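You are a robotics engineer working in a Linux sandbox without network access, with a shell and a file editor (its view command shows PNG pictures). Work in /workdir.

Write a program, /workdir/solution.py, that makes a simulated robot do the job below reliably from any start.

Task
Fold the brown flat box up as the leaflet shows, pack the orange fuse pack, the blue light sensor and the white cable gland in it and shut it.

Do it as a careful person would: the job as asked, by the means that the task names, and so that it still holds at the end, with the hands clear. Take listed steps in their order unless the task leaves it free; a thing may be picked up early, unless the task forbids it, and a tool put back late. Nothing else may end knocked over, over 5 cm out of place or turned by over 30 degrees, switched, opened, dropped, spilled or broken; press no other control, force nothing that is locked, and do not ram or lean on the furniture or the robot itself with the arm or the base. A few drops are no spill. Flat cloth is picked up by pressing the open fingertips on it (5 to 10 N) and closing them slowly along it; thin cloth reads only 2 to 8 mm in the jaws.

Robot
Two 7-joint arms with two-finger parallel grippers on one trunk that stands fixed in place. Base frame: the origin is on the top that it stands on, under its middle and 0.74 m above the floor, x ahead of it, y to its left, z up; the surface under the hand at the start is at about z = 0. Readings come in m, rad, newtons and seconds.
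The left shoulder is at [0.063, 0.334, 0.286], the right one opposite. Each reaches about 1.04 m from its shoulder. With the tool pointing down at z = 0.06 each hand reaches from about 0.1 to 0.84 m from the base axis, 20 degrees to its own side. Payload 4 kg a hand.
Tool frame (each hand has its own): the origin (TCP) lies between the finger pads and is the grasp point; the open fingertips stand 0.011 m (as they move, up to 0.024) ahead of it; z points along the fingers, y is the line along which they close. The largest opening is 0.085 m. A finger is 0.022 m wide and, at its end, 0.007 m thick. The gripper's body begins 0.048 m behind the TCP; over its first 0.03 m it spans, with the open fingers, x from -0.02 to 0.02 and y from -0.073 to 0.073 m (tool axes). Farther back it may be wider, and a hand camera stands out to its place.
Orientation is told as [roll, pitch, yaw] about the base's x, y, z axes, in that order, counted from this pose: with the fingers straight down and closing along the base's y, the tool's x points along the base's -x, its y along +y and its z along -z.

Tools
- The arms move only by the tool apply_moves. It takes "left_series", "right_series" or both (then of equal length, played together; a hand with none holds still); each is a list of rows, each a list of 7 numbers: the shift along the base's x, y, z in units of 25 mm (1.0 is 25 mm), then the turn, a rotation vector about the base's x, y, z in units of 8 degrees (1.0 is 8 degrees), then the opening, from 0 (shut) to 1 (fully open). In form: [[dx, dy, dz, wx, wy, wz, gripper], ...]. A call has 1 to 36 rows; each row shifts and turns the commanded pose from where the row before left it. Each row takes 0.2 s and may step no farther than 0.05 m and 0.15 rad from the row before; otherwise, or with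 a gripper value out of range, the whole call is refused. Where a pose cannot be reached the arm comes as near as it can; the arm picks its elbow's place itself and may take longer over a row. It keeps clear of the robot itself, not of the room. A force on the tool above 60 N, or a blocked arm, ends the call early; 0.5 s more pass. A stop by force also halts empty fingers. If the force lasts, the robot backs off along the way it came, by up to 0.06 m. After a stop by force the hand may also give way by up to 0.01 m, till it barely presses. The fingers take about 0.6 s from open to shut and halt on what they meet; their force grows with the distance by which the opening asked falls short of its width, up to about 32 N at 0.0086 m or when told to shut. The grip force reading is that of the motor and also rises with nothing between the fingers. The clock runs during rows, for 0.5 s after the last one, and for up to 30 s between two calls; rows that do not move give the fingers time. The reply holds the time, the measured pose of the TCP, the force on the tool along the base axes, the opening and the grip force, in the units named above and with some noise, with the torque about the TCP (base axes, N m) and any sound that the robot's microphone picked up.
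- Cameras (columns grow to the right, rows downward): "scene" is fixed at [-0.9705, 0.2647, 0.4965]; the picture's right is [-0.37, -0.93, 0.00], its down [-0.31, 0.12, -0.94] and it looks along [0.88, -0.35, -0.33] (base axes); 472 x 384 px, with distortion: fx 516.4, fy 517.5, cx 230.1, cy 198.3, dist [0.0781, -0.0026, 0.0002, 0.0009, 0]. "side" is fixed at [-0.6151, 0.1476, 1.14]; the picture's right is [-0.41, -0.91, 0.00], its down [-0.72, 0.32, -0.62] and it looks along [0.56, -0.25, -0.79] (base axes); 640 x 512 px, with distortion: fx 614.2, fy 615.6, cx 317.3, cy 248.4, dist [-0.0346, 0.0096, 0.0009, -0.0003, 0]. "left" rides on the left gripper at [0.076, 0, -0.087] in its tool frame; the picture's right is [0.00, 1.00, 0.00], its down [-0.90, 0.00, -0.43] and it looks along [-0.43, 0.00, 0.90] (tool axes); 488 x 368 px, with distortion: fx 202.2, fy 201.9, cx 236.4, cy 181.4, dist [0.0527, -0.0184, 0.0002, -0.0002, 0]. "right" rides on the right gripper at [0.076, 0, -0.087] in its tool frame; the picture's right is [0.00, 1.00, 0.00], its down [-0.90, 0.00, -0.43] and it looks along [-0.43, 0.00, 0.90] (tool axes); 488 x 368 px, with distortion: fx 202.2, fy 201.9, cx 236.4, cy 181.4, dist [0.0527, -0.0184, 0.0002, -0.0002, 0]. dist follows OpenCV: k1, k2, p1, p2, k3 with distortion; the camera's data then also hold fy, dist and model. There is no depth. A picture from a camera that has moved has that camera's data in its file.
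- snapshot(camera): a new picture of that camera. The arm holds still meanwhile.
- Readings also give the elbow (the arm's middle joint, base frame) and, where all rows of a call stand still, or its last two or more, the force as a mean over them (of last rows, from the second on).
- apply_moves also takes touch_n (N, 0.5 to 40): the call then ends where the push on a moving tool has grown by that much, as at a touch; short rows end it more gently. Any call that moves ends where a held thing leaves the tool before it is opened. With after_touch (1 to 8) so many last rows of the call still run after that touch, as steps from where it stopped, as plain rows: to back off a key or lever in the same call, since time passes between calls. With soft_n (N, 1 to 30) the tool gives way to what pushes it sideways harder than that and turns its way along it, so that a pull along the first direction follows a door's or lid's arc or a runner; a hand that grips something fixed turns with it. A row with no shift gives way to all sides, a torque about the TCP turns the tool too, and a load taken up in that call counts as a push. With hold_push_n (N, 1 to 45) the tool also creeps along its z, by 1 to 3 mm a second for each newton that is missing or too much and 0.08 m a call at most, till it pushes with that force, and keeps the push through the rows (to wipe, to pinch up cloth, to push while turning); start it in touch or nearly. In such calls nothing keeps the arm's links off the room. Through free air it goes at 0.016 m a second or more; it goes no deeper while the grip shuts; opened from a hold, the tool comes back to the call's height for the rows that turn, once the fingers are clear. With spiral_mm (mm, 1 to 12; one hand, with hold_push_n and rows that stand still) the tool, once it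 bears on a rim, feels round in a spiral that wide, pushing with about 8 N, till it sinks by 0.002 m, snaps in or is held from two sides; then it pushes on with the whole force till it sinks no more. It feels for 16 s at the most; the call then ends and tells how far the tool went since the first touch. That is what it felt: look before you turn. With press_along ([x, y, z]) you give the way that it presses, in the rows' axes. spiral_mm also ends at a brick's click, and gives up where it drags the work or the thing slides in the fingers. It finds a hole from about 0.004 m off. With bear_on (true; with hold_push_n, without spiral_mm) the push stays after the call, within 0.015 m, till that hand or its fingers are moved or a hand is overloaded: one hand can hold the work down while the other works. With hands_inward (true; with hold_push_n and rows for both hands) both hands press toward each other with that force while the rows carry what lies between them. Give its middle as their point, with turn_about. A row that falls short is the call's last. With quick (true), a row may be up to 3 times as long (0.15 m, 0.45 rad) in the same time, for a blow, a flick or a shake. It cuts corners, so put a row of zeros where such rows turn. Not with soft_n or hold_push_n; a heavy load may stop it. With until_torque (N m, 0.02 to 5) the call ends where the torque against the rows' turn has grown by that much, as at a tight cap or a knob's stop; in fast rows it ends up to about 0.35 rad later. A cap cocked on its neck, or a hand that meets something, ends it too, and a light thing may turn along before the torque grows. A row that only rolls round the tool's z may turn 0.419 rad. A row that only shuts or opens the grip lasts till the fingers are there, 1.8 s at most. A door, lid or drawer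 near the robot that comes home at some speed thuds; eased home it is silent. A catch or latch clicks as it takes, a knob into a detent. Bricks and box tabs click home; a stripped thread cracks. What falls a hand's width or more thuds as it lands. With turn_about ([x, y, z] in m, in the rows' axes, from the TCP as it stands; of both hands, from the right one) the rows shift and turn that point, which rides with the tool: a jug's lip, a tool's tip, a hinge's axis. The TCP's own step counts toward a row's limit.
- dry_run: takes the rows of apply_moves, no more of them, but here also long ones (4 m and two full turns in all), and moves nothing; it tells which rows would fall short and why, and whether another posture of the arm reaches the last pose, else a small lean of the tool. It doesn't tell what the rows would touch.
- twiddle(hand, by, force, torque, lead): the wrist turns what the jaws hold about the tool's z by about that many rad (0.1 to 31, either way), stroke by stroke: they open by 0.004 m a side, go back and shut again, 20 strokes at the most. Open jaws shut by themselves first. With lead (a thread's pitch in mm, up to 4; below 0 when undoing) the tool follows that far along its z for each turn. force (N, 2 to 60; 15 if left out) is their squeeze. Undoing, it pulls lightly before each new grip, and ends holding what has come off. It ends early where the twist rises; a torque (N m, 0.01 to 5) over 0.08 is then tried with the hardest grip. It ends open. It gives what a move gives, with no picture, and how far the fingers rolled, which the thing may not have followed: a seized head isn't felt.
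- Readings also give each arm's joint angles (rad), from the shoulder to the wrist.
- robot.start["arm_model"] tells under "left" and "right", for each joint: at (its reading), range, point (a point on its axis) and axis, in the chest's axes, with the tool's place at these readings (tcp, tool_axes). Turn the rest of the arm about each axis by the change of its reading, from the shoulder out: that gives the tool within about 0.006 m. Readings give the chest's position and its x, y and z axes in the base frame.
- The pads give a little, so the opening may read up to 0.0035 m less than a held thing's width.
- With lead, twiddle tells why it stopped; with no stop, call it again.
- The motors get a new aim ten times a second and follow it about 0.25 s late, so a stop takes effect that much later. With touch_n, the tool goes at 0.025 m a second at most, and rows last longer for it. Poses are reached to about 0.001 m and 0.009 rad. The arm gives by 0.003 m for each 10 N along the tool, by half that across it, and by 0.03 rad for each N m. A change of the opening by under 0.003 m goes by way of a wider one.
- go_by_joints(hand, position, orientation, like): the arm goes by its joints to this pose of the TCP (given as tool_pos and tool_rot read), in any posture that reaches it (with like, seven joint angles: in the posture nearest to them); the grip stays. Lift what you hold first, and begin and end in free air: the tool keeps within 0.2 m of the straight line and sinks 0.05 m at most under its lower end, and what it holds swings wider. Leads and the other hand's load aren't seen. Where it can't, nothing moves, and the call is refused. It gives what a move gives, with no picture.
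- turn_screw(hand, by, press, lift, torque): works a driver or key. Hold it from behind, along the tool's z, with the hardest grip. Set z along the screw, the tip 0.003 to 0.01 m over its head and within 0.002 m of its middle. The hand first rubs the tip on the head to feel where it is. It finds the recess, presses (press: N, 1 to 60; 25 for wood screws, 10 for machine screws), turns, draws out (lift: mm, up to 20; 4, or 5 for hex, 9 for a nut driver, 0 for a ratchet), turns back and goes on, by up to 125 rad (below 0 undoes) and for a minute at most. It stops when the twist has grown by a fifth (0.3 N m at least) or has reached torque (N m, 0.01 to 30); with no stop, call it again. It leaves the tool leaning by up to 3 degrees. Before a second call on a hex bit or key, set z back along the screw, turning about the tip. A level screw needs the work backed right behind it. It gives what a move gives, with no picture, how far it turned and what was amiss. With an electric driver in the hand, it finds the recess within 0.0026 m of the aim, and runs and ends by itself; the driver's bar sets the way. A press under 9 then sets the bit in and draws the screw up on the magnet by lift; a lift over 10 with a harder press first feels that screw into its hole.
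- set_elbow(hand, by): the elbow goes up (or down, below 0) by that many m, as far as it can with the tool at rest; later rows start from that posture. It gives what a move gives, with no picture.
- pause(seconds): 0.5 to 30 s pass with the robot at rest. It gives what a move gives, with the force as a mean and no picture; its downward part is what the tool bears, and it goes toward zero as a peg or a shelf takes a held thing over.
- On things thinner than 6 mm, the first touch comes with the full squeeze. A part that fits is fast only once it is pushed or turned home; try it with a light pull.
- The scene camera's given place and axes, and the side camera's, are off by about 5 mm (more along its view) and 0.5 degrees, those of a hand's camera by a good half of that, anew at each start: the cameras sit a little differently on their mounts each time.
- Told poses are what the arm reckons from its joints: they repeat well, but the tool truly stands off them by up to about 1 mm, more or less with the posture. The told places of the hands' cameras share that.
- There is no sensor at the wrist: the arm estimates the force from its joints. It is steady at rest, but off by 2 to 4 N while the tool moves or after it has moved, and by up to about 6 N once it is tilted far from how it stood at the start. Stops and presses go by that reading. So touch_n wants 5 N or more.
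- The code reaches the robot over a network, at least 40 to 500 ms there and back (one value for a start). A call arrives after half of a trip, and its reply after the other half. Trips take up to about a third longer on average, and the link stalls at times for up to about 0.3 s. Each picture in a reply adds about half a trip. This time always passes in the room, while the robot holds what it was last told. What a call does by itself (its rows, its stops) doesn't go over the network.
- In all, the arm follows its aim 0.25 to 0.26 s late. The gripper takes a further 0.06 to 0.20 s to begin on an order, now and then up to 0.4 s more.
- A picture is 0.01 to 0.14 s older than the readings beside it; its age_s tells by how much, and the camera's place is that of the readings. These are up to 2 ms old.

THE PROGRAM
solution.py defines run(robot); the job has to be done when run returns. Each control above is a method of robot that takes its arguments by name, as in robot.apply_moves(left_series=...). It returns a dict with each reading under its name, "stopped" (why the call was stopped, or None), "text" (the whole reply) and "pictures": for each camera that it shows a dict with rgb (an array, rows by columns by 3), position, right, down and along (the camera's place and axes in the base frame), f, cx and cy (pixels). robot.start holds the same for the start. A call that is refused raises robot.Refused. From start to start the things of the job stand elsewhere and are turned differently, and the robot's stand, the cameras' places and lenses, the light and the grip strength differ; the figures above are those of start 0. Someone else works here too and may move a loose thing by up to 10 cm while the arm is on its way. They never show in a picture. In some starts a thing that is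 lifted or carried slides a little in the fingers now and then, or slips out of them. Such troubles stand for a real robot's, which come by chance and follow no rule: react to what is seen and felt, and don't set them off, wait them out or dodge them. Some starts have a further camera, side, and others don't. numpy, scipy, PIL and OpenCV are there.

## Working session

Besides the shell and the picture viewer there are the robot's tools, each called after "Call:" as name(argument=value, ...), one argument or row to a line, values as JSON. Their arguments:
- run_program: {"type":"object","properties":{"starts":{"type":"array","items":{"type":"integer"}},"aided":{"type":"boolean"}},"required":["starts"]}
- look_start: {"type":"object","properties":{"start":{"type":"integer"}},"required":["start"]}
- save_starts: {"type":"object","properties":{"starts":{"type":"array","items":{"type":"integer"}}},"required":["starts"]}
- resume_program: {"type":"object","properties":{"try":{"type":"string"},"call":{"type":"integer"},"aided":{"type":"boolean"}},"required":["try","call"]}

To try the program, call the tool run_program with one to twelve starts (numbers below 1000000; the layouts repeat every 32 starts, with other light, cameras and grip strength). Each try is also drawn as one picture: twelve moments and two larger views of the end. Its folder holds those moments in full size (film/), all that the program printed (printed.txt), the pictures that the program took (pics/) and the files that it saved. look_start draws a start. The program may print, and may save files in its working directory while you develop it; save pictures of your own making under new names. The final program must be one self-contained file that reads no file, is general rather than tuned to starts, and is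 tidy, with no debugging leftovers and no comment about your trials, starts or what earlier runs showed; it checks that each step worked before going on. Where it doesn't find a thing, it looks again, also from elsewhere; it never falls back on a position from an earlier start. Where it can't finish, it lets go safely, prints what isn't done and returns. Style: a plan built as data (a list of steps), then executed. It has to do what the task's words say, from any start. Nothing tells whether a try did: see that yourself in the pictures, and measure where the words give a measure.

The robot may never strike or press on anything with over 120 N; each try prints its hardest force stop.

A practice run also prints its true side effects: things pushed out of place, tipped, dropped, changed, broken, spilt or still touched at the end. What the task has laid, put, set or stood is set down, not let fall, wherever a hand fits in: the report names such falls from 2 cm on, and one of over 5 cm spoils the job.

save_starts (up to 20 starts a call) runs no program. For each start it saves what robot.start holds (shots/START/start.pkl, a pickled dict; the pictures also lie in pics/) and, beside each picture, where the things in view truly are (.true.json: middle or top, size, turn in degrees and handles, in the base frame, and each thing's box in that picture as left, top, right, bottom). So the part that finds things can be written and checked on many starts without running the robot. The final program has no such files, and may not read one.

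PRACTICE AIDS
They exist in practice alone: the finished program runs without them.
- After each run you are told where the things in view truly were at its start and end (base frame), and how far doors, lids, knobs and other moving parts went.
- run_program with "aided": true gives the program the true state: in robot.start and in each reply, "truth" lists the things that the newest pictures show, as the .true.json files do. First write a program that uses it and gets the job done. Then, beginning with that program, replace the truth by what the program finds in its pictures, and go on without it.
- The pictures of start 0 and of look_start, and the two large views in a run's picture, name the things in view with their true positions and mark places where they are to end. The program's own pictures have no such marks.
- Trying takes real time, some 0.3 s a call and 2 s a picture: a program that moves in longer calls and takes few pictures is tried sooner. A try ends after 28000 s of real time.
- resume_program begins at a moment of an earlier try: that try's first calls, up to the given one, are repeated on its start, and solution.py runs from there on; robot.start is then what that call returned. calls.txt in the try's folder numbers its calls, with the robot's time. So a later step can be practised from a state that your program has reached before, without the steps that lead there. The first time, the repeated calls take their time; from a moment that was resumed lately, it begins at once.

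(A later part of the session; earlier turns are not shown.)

```bash
cd /workdir && ./seg 066_start43 9 400 170 | cut -c1-150 | grep -v -E "go_by|pause" | sed -n 91,112p; echo; for s in 21 2 32 35 38 39 41 42 44 63 46; do echo -n "S$s "; ./seg 066_start$s 9 400 170 | grep -B1 -E "(lw|rw)=[2-9][0-9]" | head -2 | cut -c1-130 | sed 's/^ #[0-9]* t[0-9]* //' | tr '\n' '|' ; echo; done
```

```text
 fit True n150 sh0.90 d0.6 moved [-0.2 0.3 0.7] err [ 1.8 -1.7 -0.1]
 #369 t874 l[-153.2 213.1 117 ] w0 F[-1 -3 1] r[156.9 212 118.2] w0 F[-1 -1 -2]
 #370 t878 l[-137.9 213.9 4.3] w0 F[-1 -2 1] r[141.3 211.6 4.5] w0 F[-0 -0 -2]
 #371 t883 l[-106.8 206.1 12.9] w0 F[-2 -2 1] lw=87 X=515 yaw=12
 #373 t891 l[-152 200.6 47.3] w0 F[-0 -2 2] lw=74 X=513
 #374 t894 l[-135.8 202.2 5.2] w0 F[-2 -0 2]
 #375 t898 r[ 62.5 221.3 13.1] w0 F[ 0 1 -1] lw=91 rw=167 X=495 Y=-551 yaw=15
 #377 t907 r[103.7 229.5 47.5] w0 F[-1 0 -1] lw=76 rw=99 X=499
 #378 t909 l[-140.1 208.9 117.9] w0 F[-2 -2 0] r[115 229.8 118.6] w0 F[-1 2 -2] lw=74
 hinges {'lw': (76, 73.5), 'rw': (94, 99.3)} lead 1415
 hinges {'lw': (74, 73.5), 'rw': (97, 99.3)} lead 1140
 fit True n177 sh0.90 d0.7 moved [-1.3 -7.9 -5.1] err [ 2.5 -1.5 -0.2]
 bring ease 1.00 box [746 -37 14] [('r', 13, 0.02, 'z', [0.0, 0.0, -1.0], 'x', [0.9, 0.5, 0.0])]
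 hinges {'lw': (76, 73.5), 'rw': (104, 99.3)} lead 2176
 hinges {'lw': (76, 73.5), 'rw': (104, 99.3)} lead 2196
 fit True n412 sh0.88 d0.5 moved [-1.7 0.7 -0.4] err [ 0.8 -0.8 -0.6]
 check False
>> fold the lid's wings: not yet as it should be
 bring ease 1.00 box [744 -37 13] [('r', 20, 0.01, 'z', [0.0, 0.0, -1.0], 'x', [1.0, 0.0, 0.0])]
 #386 t940 r[ 0.1 -79.1 116.3] w36 F[-0 -0 -1]
 fit True n138 sh0.93 d0.9 moved [ 1.5 -1.4 -0.3] err [ 2.3 -2.2 -0.9]
 #388 t942 r[ 0.8 -80 116.4] w36 F[-0 0 -2]

S21 l[146.2 214.6 0.4] w0 F[24 1 1] r[-145.1 216.6 5.8] w0 F[-24 -1 -0] lw=5|l[135.6 214.5 27.7] w0 F[21 -4 11] r[-131.9 216.5 32 ] w0 F[-16 1 9] lw=48 rw=40 X=275|
S2 l[146.5 212.9 1 ] w0 F[22 3 12] r[-144.8 216.8 0.9] w0 F[-26 1 1] Y=-356|l[140.4 213.8 20.5] w0 F[26 1 8] r[-136.4 215.3 27.6] w0 F[-22 3 11] lw=39 rw=27 X=552 Y=-358|
S32 l[143.7 218.4 1.7] w0 F[24 2 12] r[-147.5 214.8 -0.1] w0 F[-20 1 -1]|l[138.4 217.5 24.2] w0 F[26 0 8] r[-136.5 215.8 27.9] w0 F[-21 2 9] lw=41 rw=32 X=627 Y=-238|
S35 l[144.3 216.6 0.8] w0 F[23 3 9] r[-147.5 212.7 1.8] w0 F[-27 -1 -1] yaw=58|l[141.4 214.4 23.3] w0 F[24 5 8] r[-134.4 214.9 27.9] w0 F[-23 -0 11] lw=38 rw=32|
S38 l[-146.7 216.4 0.5] w0 F[-23 2 1] r[144.1 215.9 3.3] w0 F[25 -2 -0] rw=4|l[-137.5 217.3 27.7] w0 F[-20 3 10] r[132.6 216.7 29.7] w0 F[18 -2 8] lw=40 rw=43|
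S39 l[147 215.7 1.5] w0 F[21 3 8] r[-144.3 215.8 2.1] w0 F[-25 -2 -2] lw=2 Y=-610|l[134.9 214.5 31.6] w0 F[18 7 15] r[-134.1 215.1 28.6] w0 F[-25 -1 9] lw=40 rw=45|
S41 l[147.2 214.9 0.7] w0 F[25 6 12] r[-145.3 216.4 1.2] w0 F[-27 1 -0] Y=-426|l[142.1 215.3 22.1] w0 F[28 4 10] r[-135 216.5 28.3] w0 F[-22 -0 11] lw=40 rw=30 X=540 Y=-430|
S42 l[147.2 215.7 1.6] w0 F[26 5 11] r[-144.2 216.1 0.7] w0 F[-26 2 -1] X=498|l[132.8 217 30.9] w0 F[22 6 15] r[-136.4 214.7 28.2] w0 F[-24 1 12] lw=40 rw=44 Y=-560|
S44 l[146.1 214.6 0.7] w0 F[21 6 9] r[-145.4 214.5 0.7] w0 F[-25 2 4]|l[138.5 213.9 26.2] w0 F[23 4 13] r[-135.4 215.6 27 ] w0 F[-23 2 12] lw=38 rw=37|
S63 l[147.9 216.2 0.1] w0 F[26 0 2] r[-142.9 216.1 6.9] w0 F[-22 1 -0] lw=2|l[138.3 216.5 25.7] w0 F[22 -2 8] r[-129.3 215.5 33.7] w0 F[-14 2 11] lw=51 rw=37 X=241 Y=135|
S46 l[145.1 216.6 1.6] w0 F[27 2 8] r[-146 214.9 0.9] w0 F[-25 2 3] Y=-537|l[132.4 215.6 32.7] w0 F[26 5 16] r[-135.3 215.8 28 ] w0 F[-22 2 11] lw=40 rw=48|
```

```bash
cd /workdir && ./seg 066_start41 13 400 170 | cut -c1-170 | head -30; grep -E "^==" runs/066_start41/log.txt | tail -3; ls runs/066_start41/st; cat t8.py | head -30
```

```text
== 13 pack the blue light sensor call 396 t853 wall 1579
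 bring ease 0.83 box [683 84 80] [('r', 30, 0.32, 'z', [0.0, 0.0, -1.0], 'x', [-0.2, -1.0, 0.0])]
 #397 t860 go_by r[ 13.6 -178.4 117.7] w54 F[-2 -0 -0]
 #398 t861 r[ 13.5 -178.2 125.6] w82 F[-2 -1 -1]
 part blue light sensor err [ 1.7 7.9 -0.8] doubt 3.6
 #400 t862 r[ 19.6 -178.9 74.1] w61 F[-0 -1 1]
 #401 t866 r[ 19.7 -183 16.2] w62 F[-1 -0 10]
 #402 t867 r[ 19 -179.4 2.8] w0 F[-0 -1 0]
>> moving the blue light sensor: the fingers are empty
 #403 t870 r[ 19.3 -178.8 125.7] w0 F[-1 -2 -1]
 bring ease 1.00 box [683 84 80] [('r', 84, 0.21, 'z', [0.0, 0.0, -1.0], 'x', [-0.0, -1.0, 0.0])]
 #404 t873 go_by r[ 14.2 -25.6 269.2] w0 F[-0 -0 0]
 part blue light sensor err [ 4.5 5.6 -1.8] doubt 5.4
>> pack the blue light sensor: no hand can take the blue light sensor to its place
>> pack the blue light sensor: not yet as it should be
>> pack the blue light sensor: there is no free spot for the blue light sensor
>> pack the blue light sensor: not yet as it should be
 bring ease 1.00 box [683 84 80] [('r', 25, 0.01, 'z', [0.0, 0.0, -1.0], 'x', [-1.0, 0.0, 0.0])]
 #406 t904 go_by l[113.9 436 214.5] w0 F[ 1 0 -1]
 #407 t906 go_by r[ -0.2 -77.6 114.8] w0 F[ 0 -1 1]
 #408 t907 r[ -0.3 -77.6 116.1] w36 F[-1 -0 1]
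 fit True n116 sh0.86 d1.0 moved [ 1.7 -0.4 0.1] err [ 1.3 -0.2 -0.2]
 #410 t908 r[ -0.6 -79.3 116.8] w36 F[0 0 0]
 #411 t909 r[ -0.2 -79.8 71.3] w36 F[-0 -2 0]
 #412 t912 r[ -0.4 -79.6 22.8] w36 F[-0 -1 0]
 #413 t913 r[ 0.3 -78.4 21.4] w10 F[-1 -1 0] iw=89
 #414 t917 r[ 0.5 -78.6 22 ] w10 F[ 2 -2 0] X=423 Y=-394 yaw=40
 #415 t918 r[ 0.1 -79.2 22.5] w28 F[ 0 -1 0]
 #416 t920 r[ -0.2 -78.4 116.2] w28 F[ 1 -2 0]
 fit True n82 sh0.85 d1.2 moved [2.6 1.5 0.3] err [3 1.3 0.1]
== 12 pack the orange fuse pack call 382 t823 wall 1534
== 13 pack the blue light sensor call 396 t853 wall 1579
== end 13 call 439 t1004 wall 1888
119.pkl
141.pkl
166.pkl
18.pkl
189.pkl
211.pkl
243.pkl
287.pkl
289.pkl
291.pkl
340.pkl
367.pkl
382.pkl
396.pkl
import sys,pickle; import main; from main import *
from PIL import Image
ROOMS=pickle.load(open('rooms.pkl','rb'))
def draw(n,place=None,angles={}):
    R=ROOMS[n]; im=np.full((400,520,3),255,np.uint8); B=R['bench']
    px=lambda p:np.round(to_local(B,np.atleast_2d(p))[:,:2]*[1,-1]*0.36+[260,200]).astype(np.int32)
    cv2.polylines(im,[px(to_world(B,np.array([(-650,-360,0),(650,-360,0),(650,360,0),(-650,360,0.)])))],True,(0,0,0))
    cv2.fillConvexPoly(im,cv2.convexHull(px(to_world(R['leaflet'],LEAFLET))),(150,220,150))
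    for nm,(Rm,t) in fold(angles,R['box'] if place is None else place).items(): cv2.polylines(im,[px(PANELS[nm].corners@Rm.T+t)],True,(150,90,30))
    for a,b,r in POSTS:
        if a[2]<200: 
            for p in np.linspace(a,b,5):
                if p[2]<320: cv2.circle(im,tuple(px(p)[0].tolist()),int(r*.36),(90,90,90),1)
    cv2.arrowedLine(im,tuple(px(np.zeros(3))[0].tolist()),tuple(px(X*200)[0].tolist()),(255,0,0))
    for nm,p in R['parts'].items(): cv2.circle(im,tuple(px(p*[1,1,0])[0].tolist()),7,(0,0,255),-1)
    cv2.putText(im,str(n),(5,20),0,.7,(0,0,0)); return im
if __name__=='__main__':
    ims=[draw(int(n)) for n in sys.argv[1:]]
    Image.fromarray(np.vstack([np.hstack(ims[i:i+3]) for i in range(0,len(ims),3)])).save('pics/s.png')
```

```bash
cd /workdir && wc -l src/*.py && cat src/6_job.py
```

```text
   235 src/1_geometry.py
   133 src/2_arms.py
   399 src/3_vision.py
   270 src/4_planner.py
   175 src/5_robot.py
   391 src/6_job.py
   512 src/7_steps.py
    83 src/8_plan.py
  2198 total


# ---------------------------------------------------------------- the job's state, and getting to the work

def apart(a, b):
    """How far two places are from each other, a degree counting as 3 mm."""
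    return np.hypot(norm((a - b)[..., :2]), 3 * wrap((a - b)[..., 2]))


@cache
def viewpoints(height, away_from=None):
    """The role of holding the hand's camera over a frame's origin, turned away from a given azimuth."""
    def style(azimuth, tilt, aside):
        axes = lean(X, tilt) @ facing(X)
        camera = height * np.array([np.tan(np.radians(8 + tilt)), aside, 1])
        pose = Pose(camera - axes @ CAMERA_AT, axes, 0.0).at((0, 0, azimuth))
        return Style(lambda: pose, abs(tilt) / 80 + abs(aside) / 2)

    return Role([style(*option) for option in grid(np.arange(0, 360, 30), (-20, 0, 20), (-0.4, 0, 0.4))
                 if away_from is None or abs(wrap(option[0] - away_from)) >= 110], [()])


class Job:
    """What is known of the box, the parts and the room, kept up to date by looking."""

    def __init__(self, robot):
        self.robot, self.arms, self.room = robot, Arms(robot), Room()
        self.cameras = {name: Camera(name, picture) for name, picture in robot.start["pictures"].items()}
        self.fixed = [name for name in self.cameras if name not in HANDS]
        self.place, self.angles = None, {}
        self.parts, self.packed = {}, set()
        self.shunned = []

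    def card(self):
        return np.zeros((0, 3)) if self.place is None else to_world(self.place, card_points(self.angles))

    def loose(self):
        """The parts that lie on the bench, each as a ball."""
        return {name: dots([*place[:2], 5], np.hypot(*PARTS[name].size[:2]) / 2 + 5)
                for name, place in self.parts.items() if name not in self.packed}

    def choose(self, roles, place, hands=HANDS):
        return choose(self.room, roles, place, self.arms.joints(), joined([dots(()), *self.loose().values()]), hands)

    def airspace(self, hand):
        return Airspace(self.room, hand, self.arms.pose(hand).opening, self.card(), self.arms.balls(OTHER[hand]))

    def travel(self, hand, route):
        """Follows a route, if there is one and the robot takes it; else its next posture is shunned from then on."""
        for posture in route or ():
            try:
                self.arms.travel(hand, posture)
            except Refusal:
                self.room.dead_ends.append((hand, posture))
                return False
        return bool(route)

    def step_aside(self, hand, work):
        return any(self.travel(hand, self.airspace(hand).way_out(self.arms.joints()[hand], work)) for _ in range(2))

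    def bring(self, choice, busy=dots(())):
        """Takes the chosen hands to their first keys, and an idle arm out of their way and of a busy space.

        Tells whether it could; a posture that was not reached is shunned from then on.
        """
        arms, goals = self.arms, {trial.hand: trial for trial in choice.trials}
        work = joined([trial.swept for trial in choice.trials] + [busy])
        arms.open_to({hand: min(arms.aim[hand].opening, goals[hand].role.openings[0] if hand in goals else 0)
                      for hand in HANDS})
        waiting = list(goals)
        for _ in range(8):
            hand = waiting[0]
            if OTHER[hand] not in goals and arms.balls(OTHER[hand]).gap(work) < 25:
                if not self.step_aside(OTHER[hand], work):
                    self.step_aside(hand, arms.balls(OTHER[hand])._replace(radii=arms.balls(hand).radii + 120))
                continue
            routes = ((hand, self.airspace(hand).route(arms.joints()[hand], goals[hand].q)) for hand in waiting
                      if body_balls(hand, goals[hand].q, 0).gap(arms.balls(OTHER[hand])) > 0)
            hand, route = next((found for found in routes if found[1]), (hand, None))
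            if self.travel(hand, route):
                waiting.remove(hand)
            elif self.room.ease(hand, goals[hand].q, 0) < -0.9:
                break
            elif not route:
                way = body_balls(hand, np.linspace(arms.joints()[hand], goals[hand].q, 6), 0)
                way = Balls(way.centres.reshape(-1, 3), np.tile(way.radii, 6))
                if not self.step_aside(OTHER[hand], way):
                    self.step_aside(OTHER[hand], goals[hand].swept)
                waiting = [hand] + [other for other in goals if other != hand]
            if not waiting:
                arms.open_to({hand: trial.role.openings[0] for hand, trial in goals.items()})
                return True
        self.room.dead_ends.append((waiting[0], goals[waiting[0]].q))
        return False

    def view(self, name, picture=None):
        bodies = [self.arms.balls(hand) for hand in HANDS] + [dots(list(SHOULDER.values()), 100)]
        bodies += [dots(np.linspace(a, b, int(1.2 * norm(b - a) / radius) + 2), radius) for a, b, radius in POSTS]
        if self.arms.carrying:
            bodies += [dots(tip_of(self.arms.pose(hand), -8 * Z), 38) for hand in HANDS]
        body = joined(bodies)
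        view = View(self.cameras[name], picture or self.robot.snapshot(camera=name)["pictures"][name],
                    Balls(body.centres, body.radii + 4))
        view.ignore_leaflet(self.room.leaflet)
        return view

    def from_above(self, place, height, hands=HANDS):
        """Takes a hand's camera over a place and gives its view; asked again, one from another side."""
        place, azimuth = np.array([place[0], place[1], 0.0]), None
        sight = dots([place + Z * share * height for share in (0.3, 0.6)], 70)
        for _ in range(2):
            choices = (self.choose([viewpoints(height, azimuth)], place, hands) for _ in range(4))
            choice = next((choice for choice in choices if not choice or self.bring(choice, sight)), None)
            if not choice:
                return
            hand = choice.trials[0].hand
            azimuth = round(np.degrees(np.arctan2(*self.arms.pose(hand).axes[1::-1, 0])))
            yield self.view(hand)

    def note_furniture(self, views):
        leaflet = find_leaflet(views, self.place)
        if leaflet is not None:
            for view in views:
                view.ignore_leaflet(leaflet)
            bench = find_bench(views, leaflet, np.vstack([to_world(leaflet, LEAFLET), *SHOULDER.values(), self.place]))
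            if bench is not None:
                self.room.leaflet, self.room.bench = leaflet, bench

    def note_parts(self, views, names, within=np.inf):
        """Takes over where views show parts, the clearest view counting; gives the doubts of those seen."""
        doubts = {}
        for name in names:
            others = dots([place * [1, 1, 0] for other, place in self.parts.items() if other != name], 24)
            before = self.parts.get(name)
            finds = [find for view in views for find in find_part(view, name)
                     if self.room.inside(find.place) > -10 and dots(find.place * [1, 1, 0]).gap(others) > 0
                     and (before is None or norm((find.place - before)[:2]) < within)]
            if finds:
                place, doubts[name] = min(finds, key=lambda find: find.doubt)
                if before is None or within == np.inf or norm((place - before)[:2]) > 1.5 * doubts[name]:
                    self.parts[name] = place
        return doubts

    def survey(self):
        """Finds the blank, the furniture and the parts, and learns how the cameras sit on their mounts."""
        views = [self.view(name, picture) for name, picture in self.robot.start["pictures"].items()]
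        for hand in HANDS:
            self.arms.to_height(hand, max(tip_of(self.arms.pose(hand))[2], LEAFLET[:, 2].max() + 70))
        further = (view for y in (-300, 0, 300) for view in self.from_above((450, y), 520))
        while (place := find_blank(views)) is None:
            views.append(next(further, None))
            if not views[-1]:
                raise Trouble("the flat box is nowhere to be seen")
        self.place = place
        self.note_furniture(views)
        for height in (430, 480, 380):
            middle = to_world(self.place, 40 * Y[None])[0]
            views = [view for hand in HANDS for view in self.from_above(middle, height, [hand])]
            views += [self.view(name) for name in self.fixed]
            for camera in self.cameras.values():
                camera.mount = np.zeros(6)
            place = find_blank(views)
            fit = fit_box(views, self.place if place is None else place, {}, calibrate=True)
            self.place = fit.place
            self.note_furniture(views)
            if fit.share > 0.6 and self.room.bench is not None:
                break
        else:
            raise Trouble("the flat box and the bench cannot be made out")
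        self.room.doubt = 12.0
        self.note_parts(views, PARTS)
        for name in PARTS:
            if name not in self.parts:
                self.find_again(name)

    def believe(self, fit):
        """Takes over the box's place from a fit that deserves it; tells whether it did."""
        sure = fit.share > 0.55 and (fit.doubt < 4.5 or apart(fit.place, self.place) < 8)
        if sure:
            self.place = fit.place
        return sure

    def glance(self, hands):
        """Brings the places of the box and the parts up to date from where hands are; tells whether it could."""
        views = [self.view(hand) for hand in hands]
        self.note_parts(views, self.loose(), 160)
        return self.believe(locate_box(views, self.place, self.angles))

    def find_box(self):
        """Makes sure of the box's place from above."""
        views = [self.view(name) for name in self.fixed]
        for view in self.from_above(self.place, 420):
            views.append(view)
            starts = self.place + grid((0, -150, 150), (0, -150, 150), [0])
            if any(self.believe(locate_box(views, start, self.angles)) for start in starts):
                return
        raise Trouble("the box cannot be made out")

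    def check(self, folds):
        """Measures hinges, from further sides when in doubt; tells whether each stands in its range."""
        usual = {name: angles[1] for name, angles in folds.items()}
        views = [self.view(hand) for hand in HANDS]
        further = self.from_above(to_world(self.place, card_points({**self.angles, **usual}, folds)).mean(0), 350)
        while True:
            angles = {**self.angles, **usual}
            if fit_box(views, self.place, self.angles).found > 1.15 * fit_box(views, self.place, angles).found + 10:
                angles = dict(self.angles)
            for _ in range(2):
                measured, lead = measure_hinges(views, locate_box(views, self.place, angles).place, angles, list(folds))
                angles.update({name: usual[name] if abs(angle - usual[name]) < 7 else angle
                               for name, angle in measured.items()})
            self.angles = {name: angle for name, angle in angles.items() if angle > 12}
            right = all(low <= measured[name] <= high for name, (low, _, high) in folds.items())
            sure = self.believe(locate_box(views, self.place, self.angles)) and lead > 150
            view = None if sure and (right or len(views) > 2) else next(further, None)
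            if not view:
                return right
            views.append(view)

    def begin(self, roles, path=()):
        """Gets hands to the start of roles on the box, clears parts out of their way, and makes sure of the box."""
        for _ in range(8):
            planned, choice = self.place, self.choose(roles, self.place)
            if not choice:
                raise Trouble("the hands do not reach the work")
            zone = joined([trial.swept for trial in choice.trials] + [dots(self.card(), -25)]
                          + [dots(to_world(place, card_points(self.angles)[::3]), 12) for place in path])
            if names := self.in_the_way(zone):
                for name in names:
                    self.park(name, zone)
                continue
            dome = grid((-60, 60), (-110, 0, 110, 220), (80,))
            if not self.bring(choice, dots(to_world([self.place, *path], dome), 105)):
                continue
            if not self.glance([trial.hand for trial in choice.trials]):
                self.find_box()
                if apart(planned, self.place) < 20 and not self.bring(choice):
                    continue
            if apart(planned, self.place) < 20 and not self.in_the_way(zone):
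                workers = [Worker(self.arms, trial, self.place) for trial in choice.trials]
                together(workers, [[worker.hover] for worker in workers], 20)
                return workers
        raise Trouble("the hands do not get to the work")

    def in_the_way(self, zone):
        return [name for name, ball in self.loose().items() if ball.gap(zone) < 0]

    def park(self, name, zone, onward=()):
        """Puts a part on a free spot of the bench outside a zone, from where a hand can take it to onward places."""
        place = self.parts[name]
        spots = to_world(self.room.bench, grid(*[np.arange(70 - half, half - 69, 29) for half in BENCH_HALF], [0]))
        others = joined([dots(())] + [ball for other, ball in self.loose().items() if other != name])
        balls = Balls(spots[:, None] + Z * 10, np.array([40.0]))
        room = np.minimum(balls.gap(joined([zone, dots(self.card()[::3])])), 40 if onward else 160)
        worth = (room - 0.2 * norm(spots[:, :2] - place[:2]) - 0.2 * norm(spots[:, :2] - self.place[:2])
                 - 0.6 * np.maximum(200 - spots[:, 0], 0) - 1.5 * np.maximum(80 - self.room.gap(balls), 0))
        worth[(room < 15) | (balls.gap(others) < 20) | (self.room.gap(balls) < 30)] = -np.inf
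        for _ in range(40):
            if np.isinf(worth.max()):
                break
            spot = spots[np.argmax(worth)] + Z * place[2]
            if all(self.plan_lift(name, ends) for ends in [[place, spot]] + [[spot, goal] for goal in onward]):
                return self.shift_part(name, lambda: spot)
            worth[norm((spots - spot)[:, :2]) < 70] = -np.inf
        raise Trouble(f"there is no free spot for the {name}")

    def plan_lift(self, name, ends):
        try:
            return self.choose([lifting(PARTS[name], ends, self.card())], ORIGIN)
        except Trouble:
            return None

    def find_again(self, name):
        """Looks for a part from above where it was, then all over the bench."""
        middles = [self.parts[name]] if name in self.parts else []
        middles += [self.place, *sorted(to_world(self.room.bench, grid((-460, -150, 150, 460), (-170, 130), [0])),
                                        key=lambda middle: norm((middle - self.place)[:2]))]
        if not any(self.note_parts([view], [name]) for middle in middles for view in self.from_above(middle, 380)):
            raise Trouble(f"the {name} is nowhere to be seen")

    def reach_for(self, name, target):
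        """Takes a hand over a part till a close look bears its place out; gives the hand and the ends of its way."""
        for _ in range(6):
            ends = [self.parts[name], target()]
            choice = self.plan_lift(name, ends)
            if not choice:
                raise Trouble(f"no hand can take the {name} to its place")
            if not self.bring(choice):
                continue
            hand = Worker(self.arms, choice.trials[0], ORIGIN)
            doubt = self.note_parts([self.view(hand.hand)], [name]).get(name)
            if doubt is None:
                self.find_again(name)
                continue
            seen = self.parts[name] - Z * 180 * round((self.parts[name][2] - ends[0][2]) / 180)
            if apart(ends[0], seen) < (45 if doubt < 5 else 12):
                ends[0] = self.parts[name] = seen
                return hand, ends
        raise Trouble(f"the {name} does not stay where it was seen")

    def shift_part(self, name, target, boxed=False):
        """Sets a part down on the bench or in the box, at the place that target() gives; gives the hand used."""
        arms, width = self.arms, PARTS[name].size[1]
        for _ in range(5):
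            hand, ends = self.reach_for(name, target)
            hand.go((0, 70, width + 24), speed=20)
            hand.feel((0, GRIP_HEIGHT, width + 24))
            hand.go((0, GRIP_HEIGHT, 0))
            try:
                arms.carrying = True
                hold_fast(hand, [(share, None, 0) for share in np.linspace(0, 1, 7)], 18)
                if boxed and not (self.glance([hand.hand]) and apart(ends[1], target()) < 45):
                    raise Trouble("the box is no longer where it was")
                ends[1] = target()
                set_down(hand, 1, CARD * boxed)
                self.parts[name] = ends[1]
                return hand.hand
            except Trouble as trouble:
                print(f"moving the {name}: {trouble}")
            if holds(hand):
                way = [(share, HOVER, 0) for share in np.linspace(1, 0, 13)]
                nearest = np.argmin([norm(pose.point - arms.pose(hand.hand).point) for pose in hand.poses(way)])
                hand.go(*way[min(nearest + 1, 12):], speed=18)
                set_down(hand, 0, 0)
                self.find_box()
            else:
                self.parts[name] = arms.pose(hand.hand).point * [1, 1, 0]
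                arms.withdraw()
                self.find_again(name)
        raise Trouble(f"the {name} does not stay in the fingers")

    def berth(self, places, angles):
        """How far the box, folded so and at these places, is from the furniture, the posts and the bench's edge."""
        corners = [PANELS[name].corners @ R.T + t for name, (R, t) in fold(angles).items()]
        card = np.vstack([card_points(angles)[::9], *corners])
        gaps = self.room.inside(to_world(places, np.vstack([PANELS["floor"].corners, 215 * Y]))).min(1) - 10
        on = np.nonzero(gaps > -60)[0]
        points = to_world(places[on], card)
        gaps[on] = np.minimum.reduce([gaps[on], self.room.to_furniture(points).min(1) - 5,
                                      self.room.to_posts(points[:, card[:, 2] > 8]).min(1, initial=99) - 10])
        return gaps

    def stations(self, demands):
        """Places that the box can slide to, best first for the coming steps, with how well each suits them."""
        steps = np.arange(-630, 631, 30)
        places = self.place + grid(steps, steps, np.arange(-90, 91, 10) if handles(self) else [0])
        places = places[self.room.inside(places * [1, 1, 0]) > 90]
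        least = min(0, self.berth(self.place[None], self.angles)[0] - 3)
        for share in (1, 0.5, 0.25, 0.75, 0.12, 0.37, 0.62, 0.87):
            places = places[self.berth(between(self.place, places, share), self.angles) > least * (1 - share ** 3)]
        cramped = (np.maximum(220 - self.room.to_posts(places * [1, 1, 0] + 80 * Z), 0)
                   + np.maximum(100 - places[:, 0], 0))
        worth = -apart(places, self.place) / (1500 if handles(self) else 500) - cramped / 200
        for ball in self.loose().values():
            near = cdist(to_world(places, card_points(self.angles)[::25]).reshape(-1, 3), ball.centres) < 60
            worth -= 0.15 * near.reshape(len(places), -1).any(1)
        alive, angles = np.arange(len(places)), self.angles
        for k, (roles, folds) in enumerate(demands if handles(self) else demands[:1]):
            angles = {**angles, **folds}
            alive = alive[self.berth(places[alive], angles) > 0]
            rough = rough_worth(self.room, roles, places[alive])
            alive, rough = alive[np.isfinite(rough)], rough[np.isfinite(rough)]
            worth[alive] += 0.7 ** k * (0.8 + rough)
            if k == 0:
                able = alive
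            alive = alive[np.argsort(-worth[alive])[:600]]
        able = able[np.argsort(-worth[able])]
        return places[able], worth[able]

    def settle(self, demands, move_anyway=False):
        """Slides the box to a better place, unless the hands can do the next step well where it is."""
        roles, folds = demands[0]
        here = self.berth(self.place[None], {**self.angles, **folds})[0] > -8 and self.choose(roles, self.place)
        if here and here.ease > 0.3 and not move_anyway:
            return
        best = (here.ease + 0.1 if here and not move_anyway else 0, None)
        places, _ = self.stations(demands)
        places = places[apart(places, self.place) > (60 if move_anyway else 20)]
        for shunned in self.shunned:
            places = places[apart(places, shunned) > 60]
        for _ in range(25):
            if not len(places) or best[0] > 0.45:
                break
            there = self.choose(roles, places[0])
            if there and there.ease > best[0] and self.choose([sliding(self, places[0])], self.place):
                best = there.ease, places[0]
            places = places[apart(places, places[0]) > 45]
        if best[1] is not None:
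            self.shunned.append(best[1])
            (carry_box if handles(self) else drag_blank)(self, best[1])
            self.shunned.pop()
```

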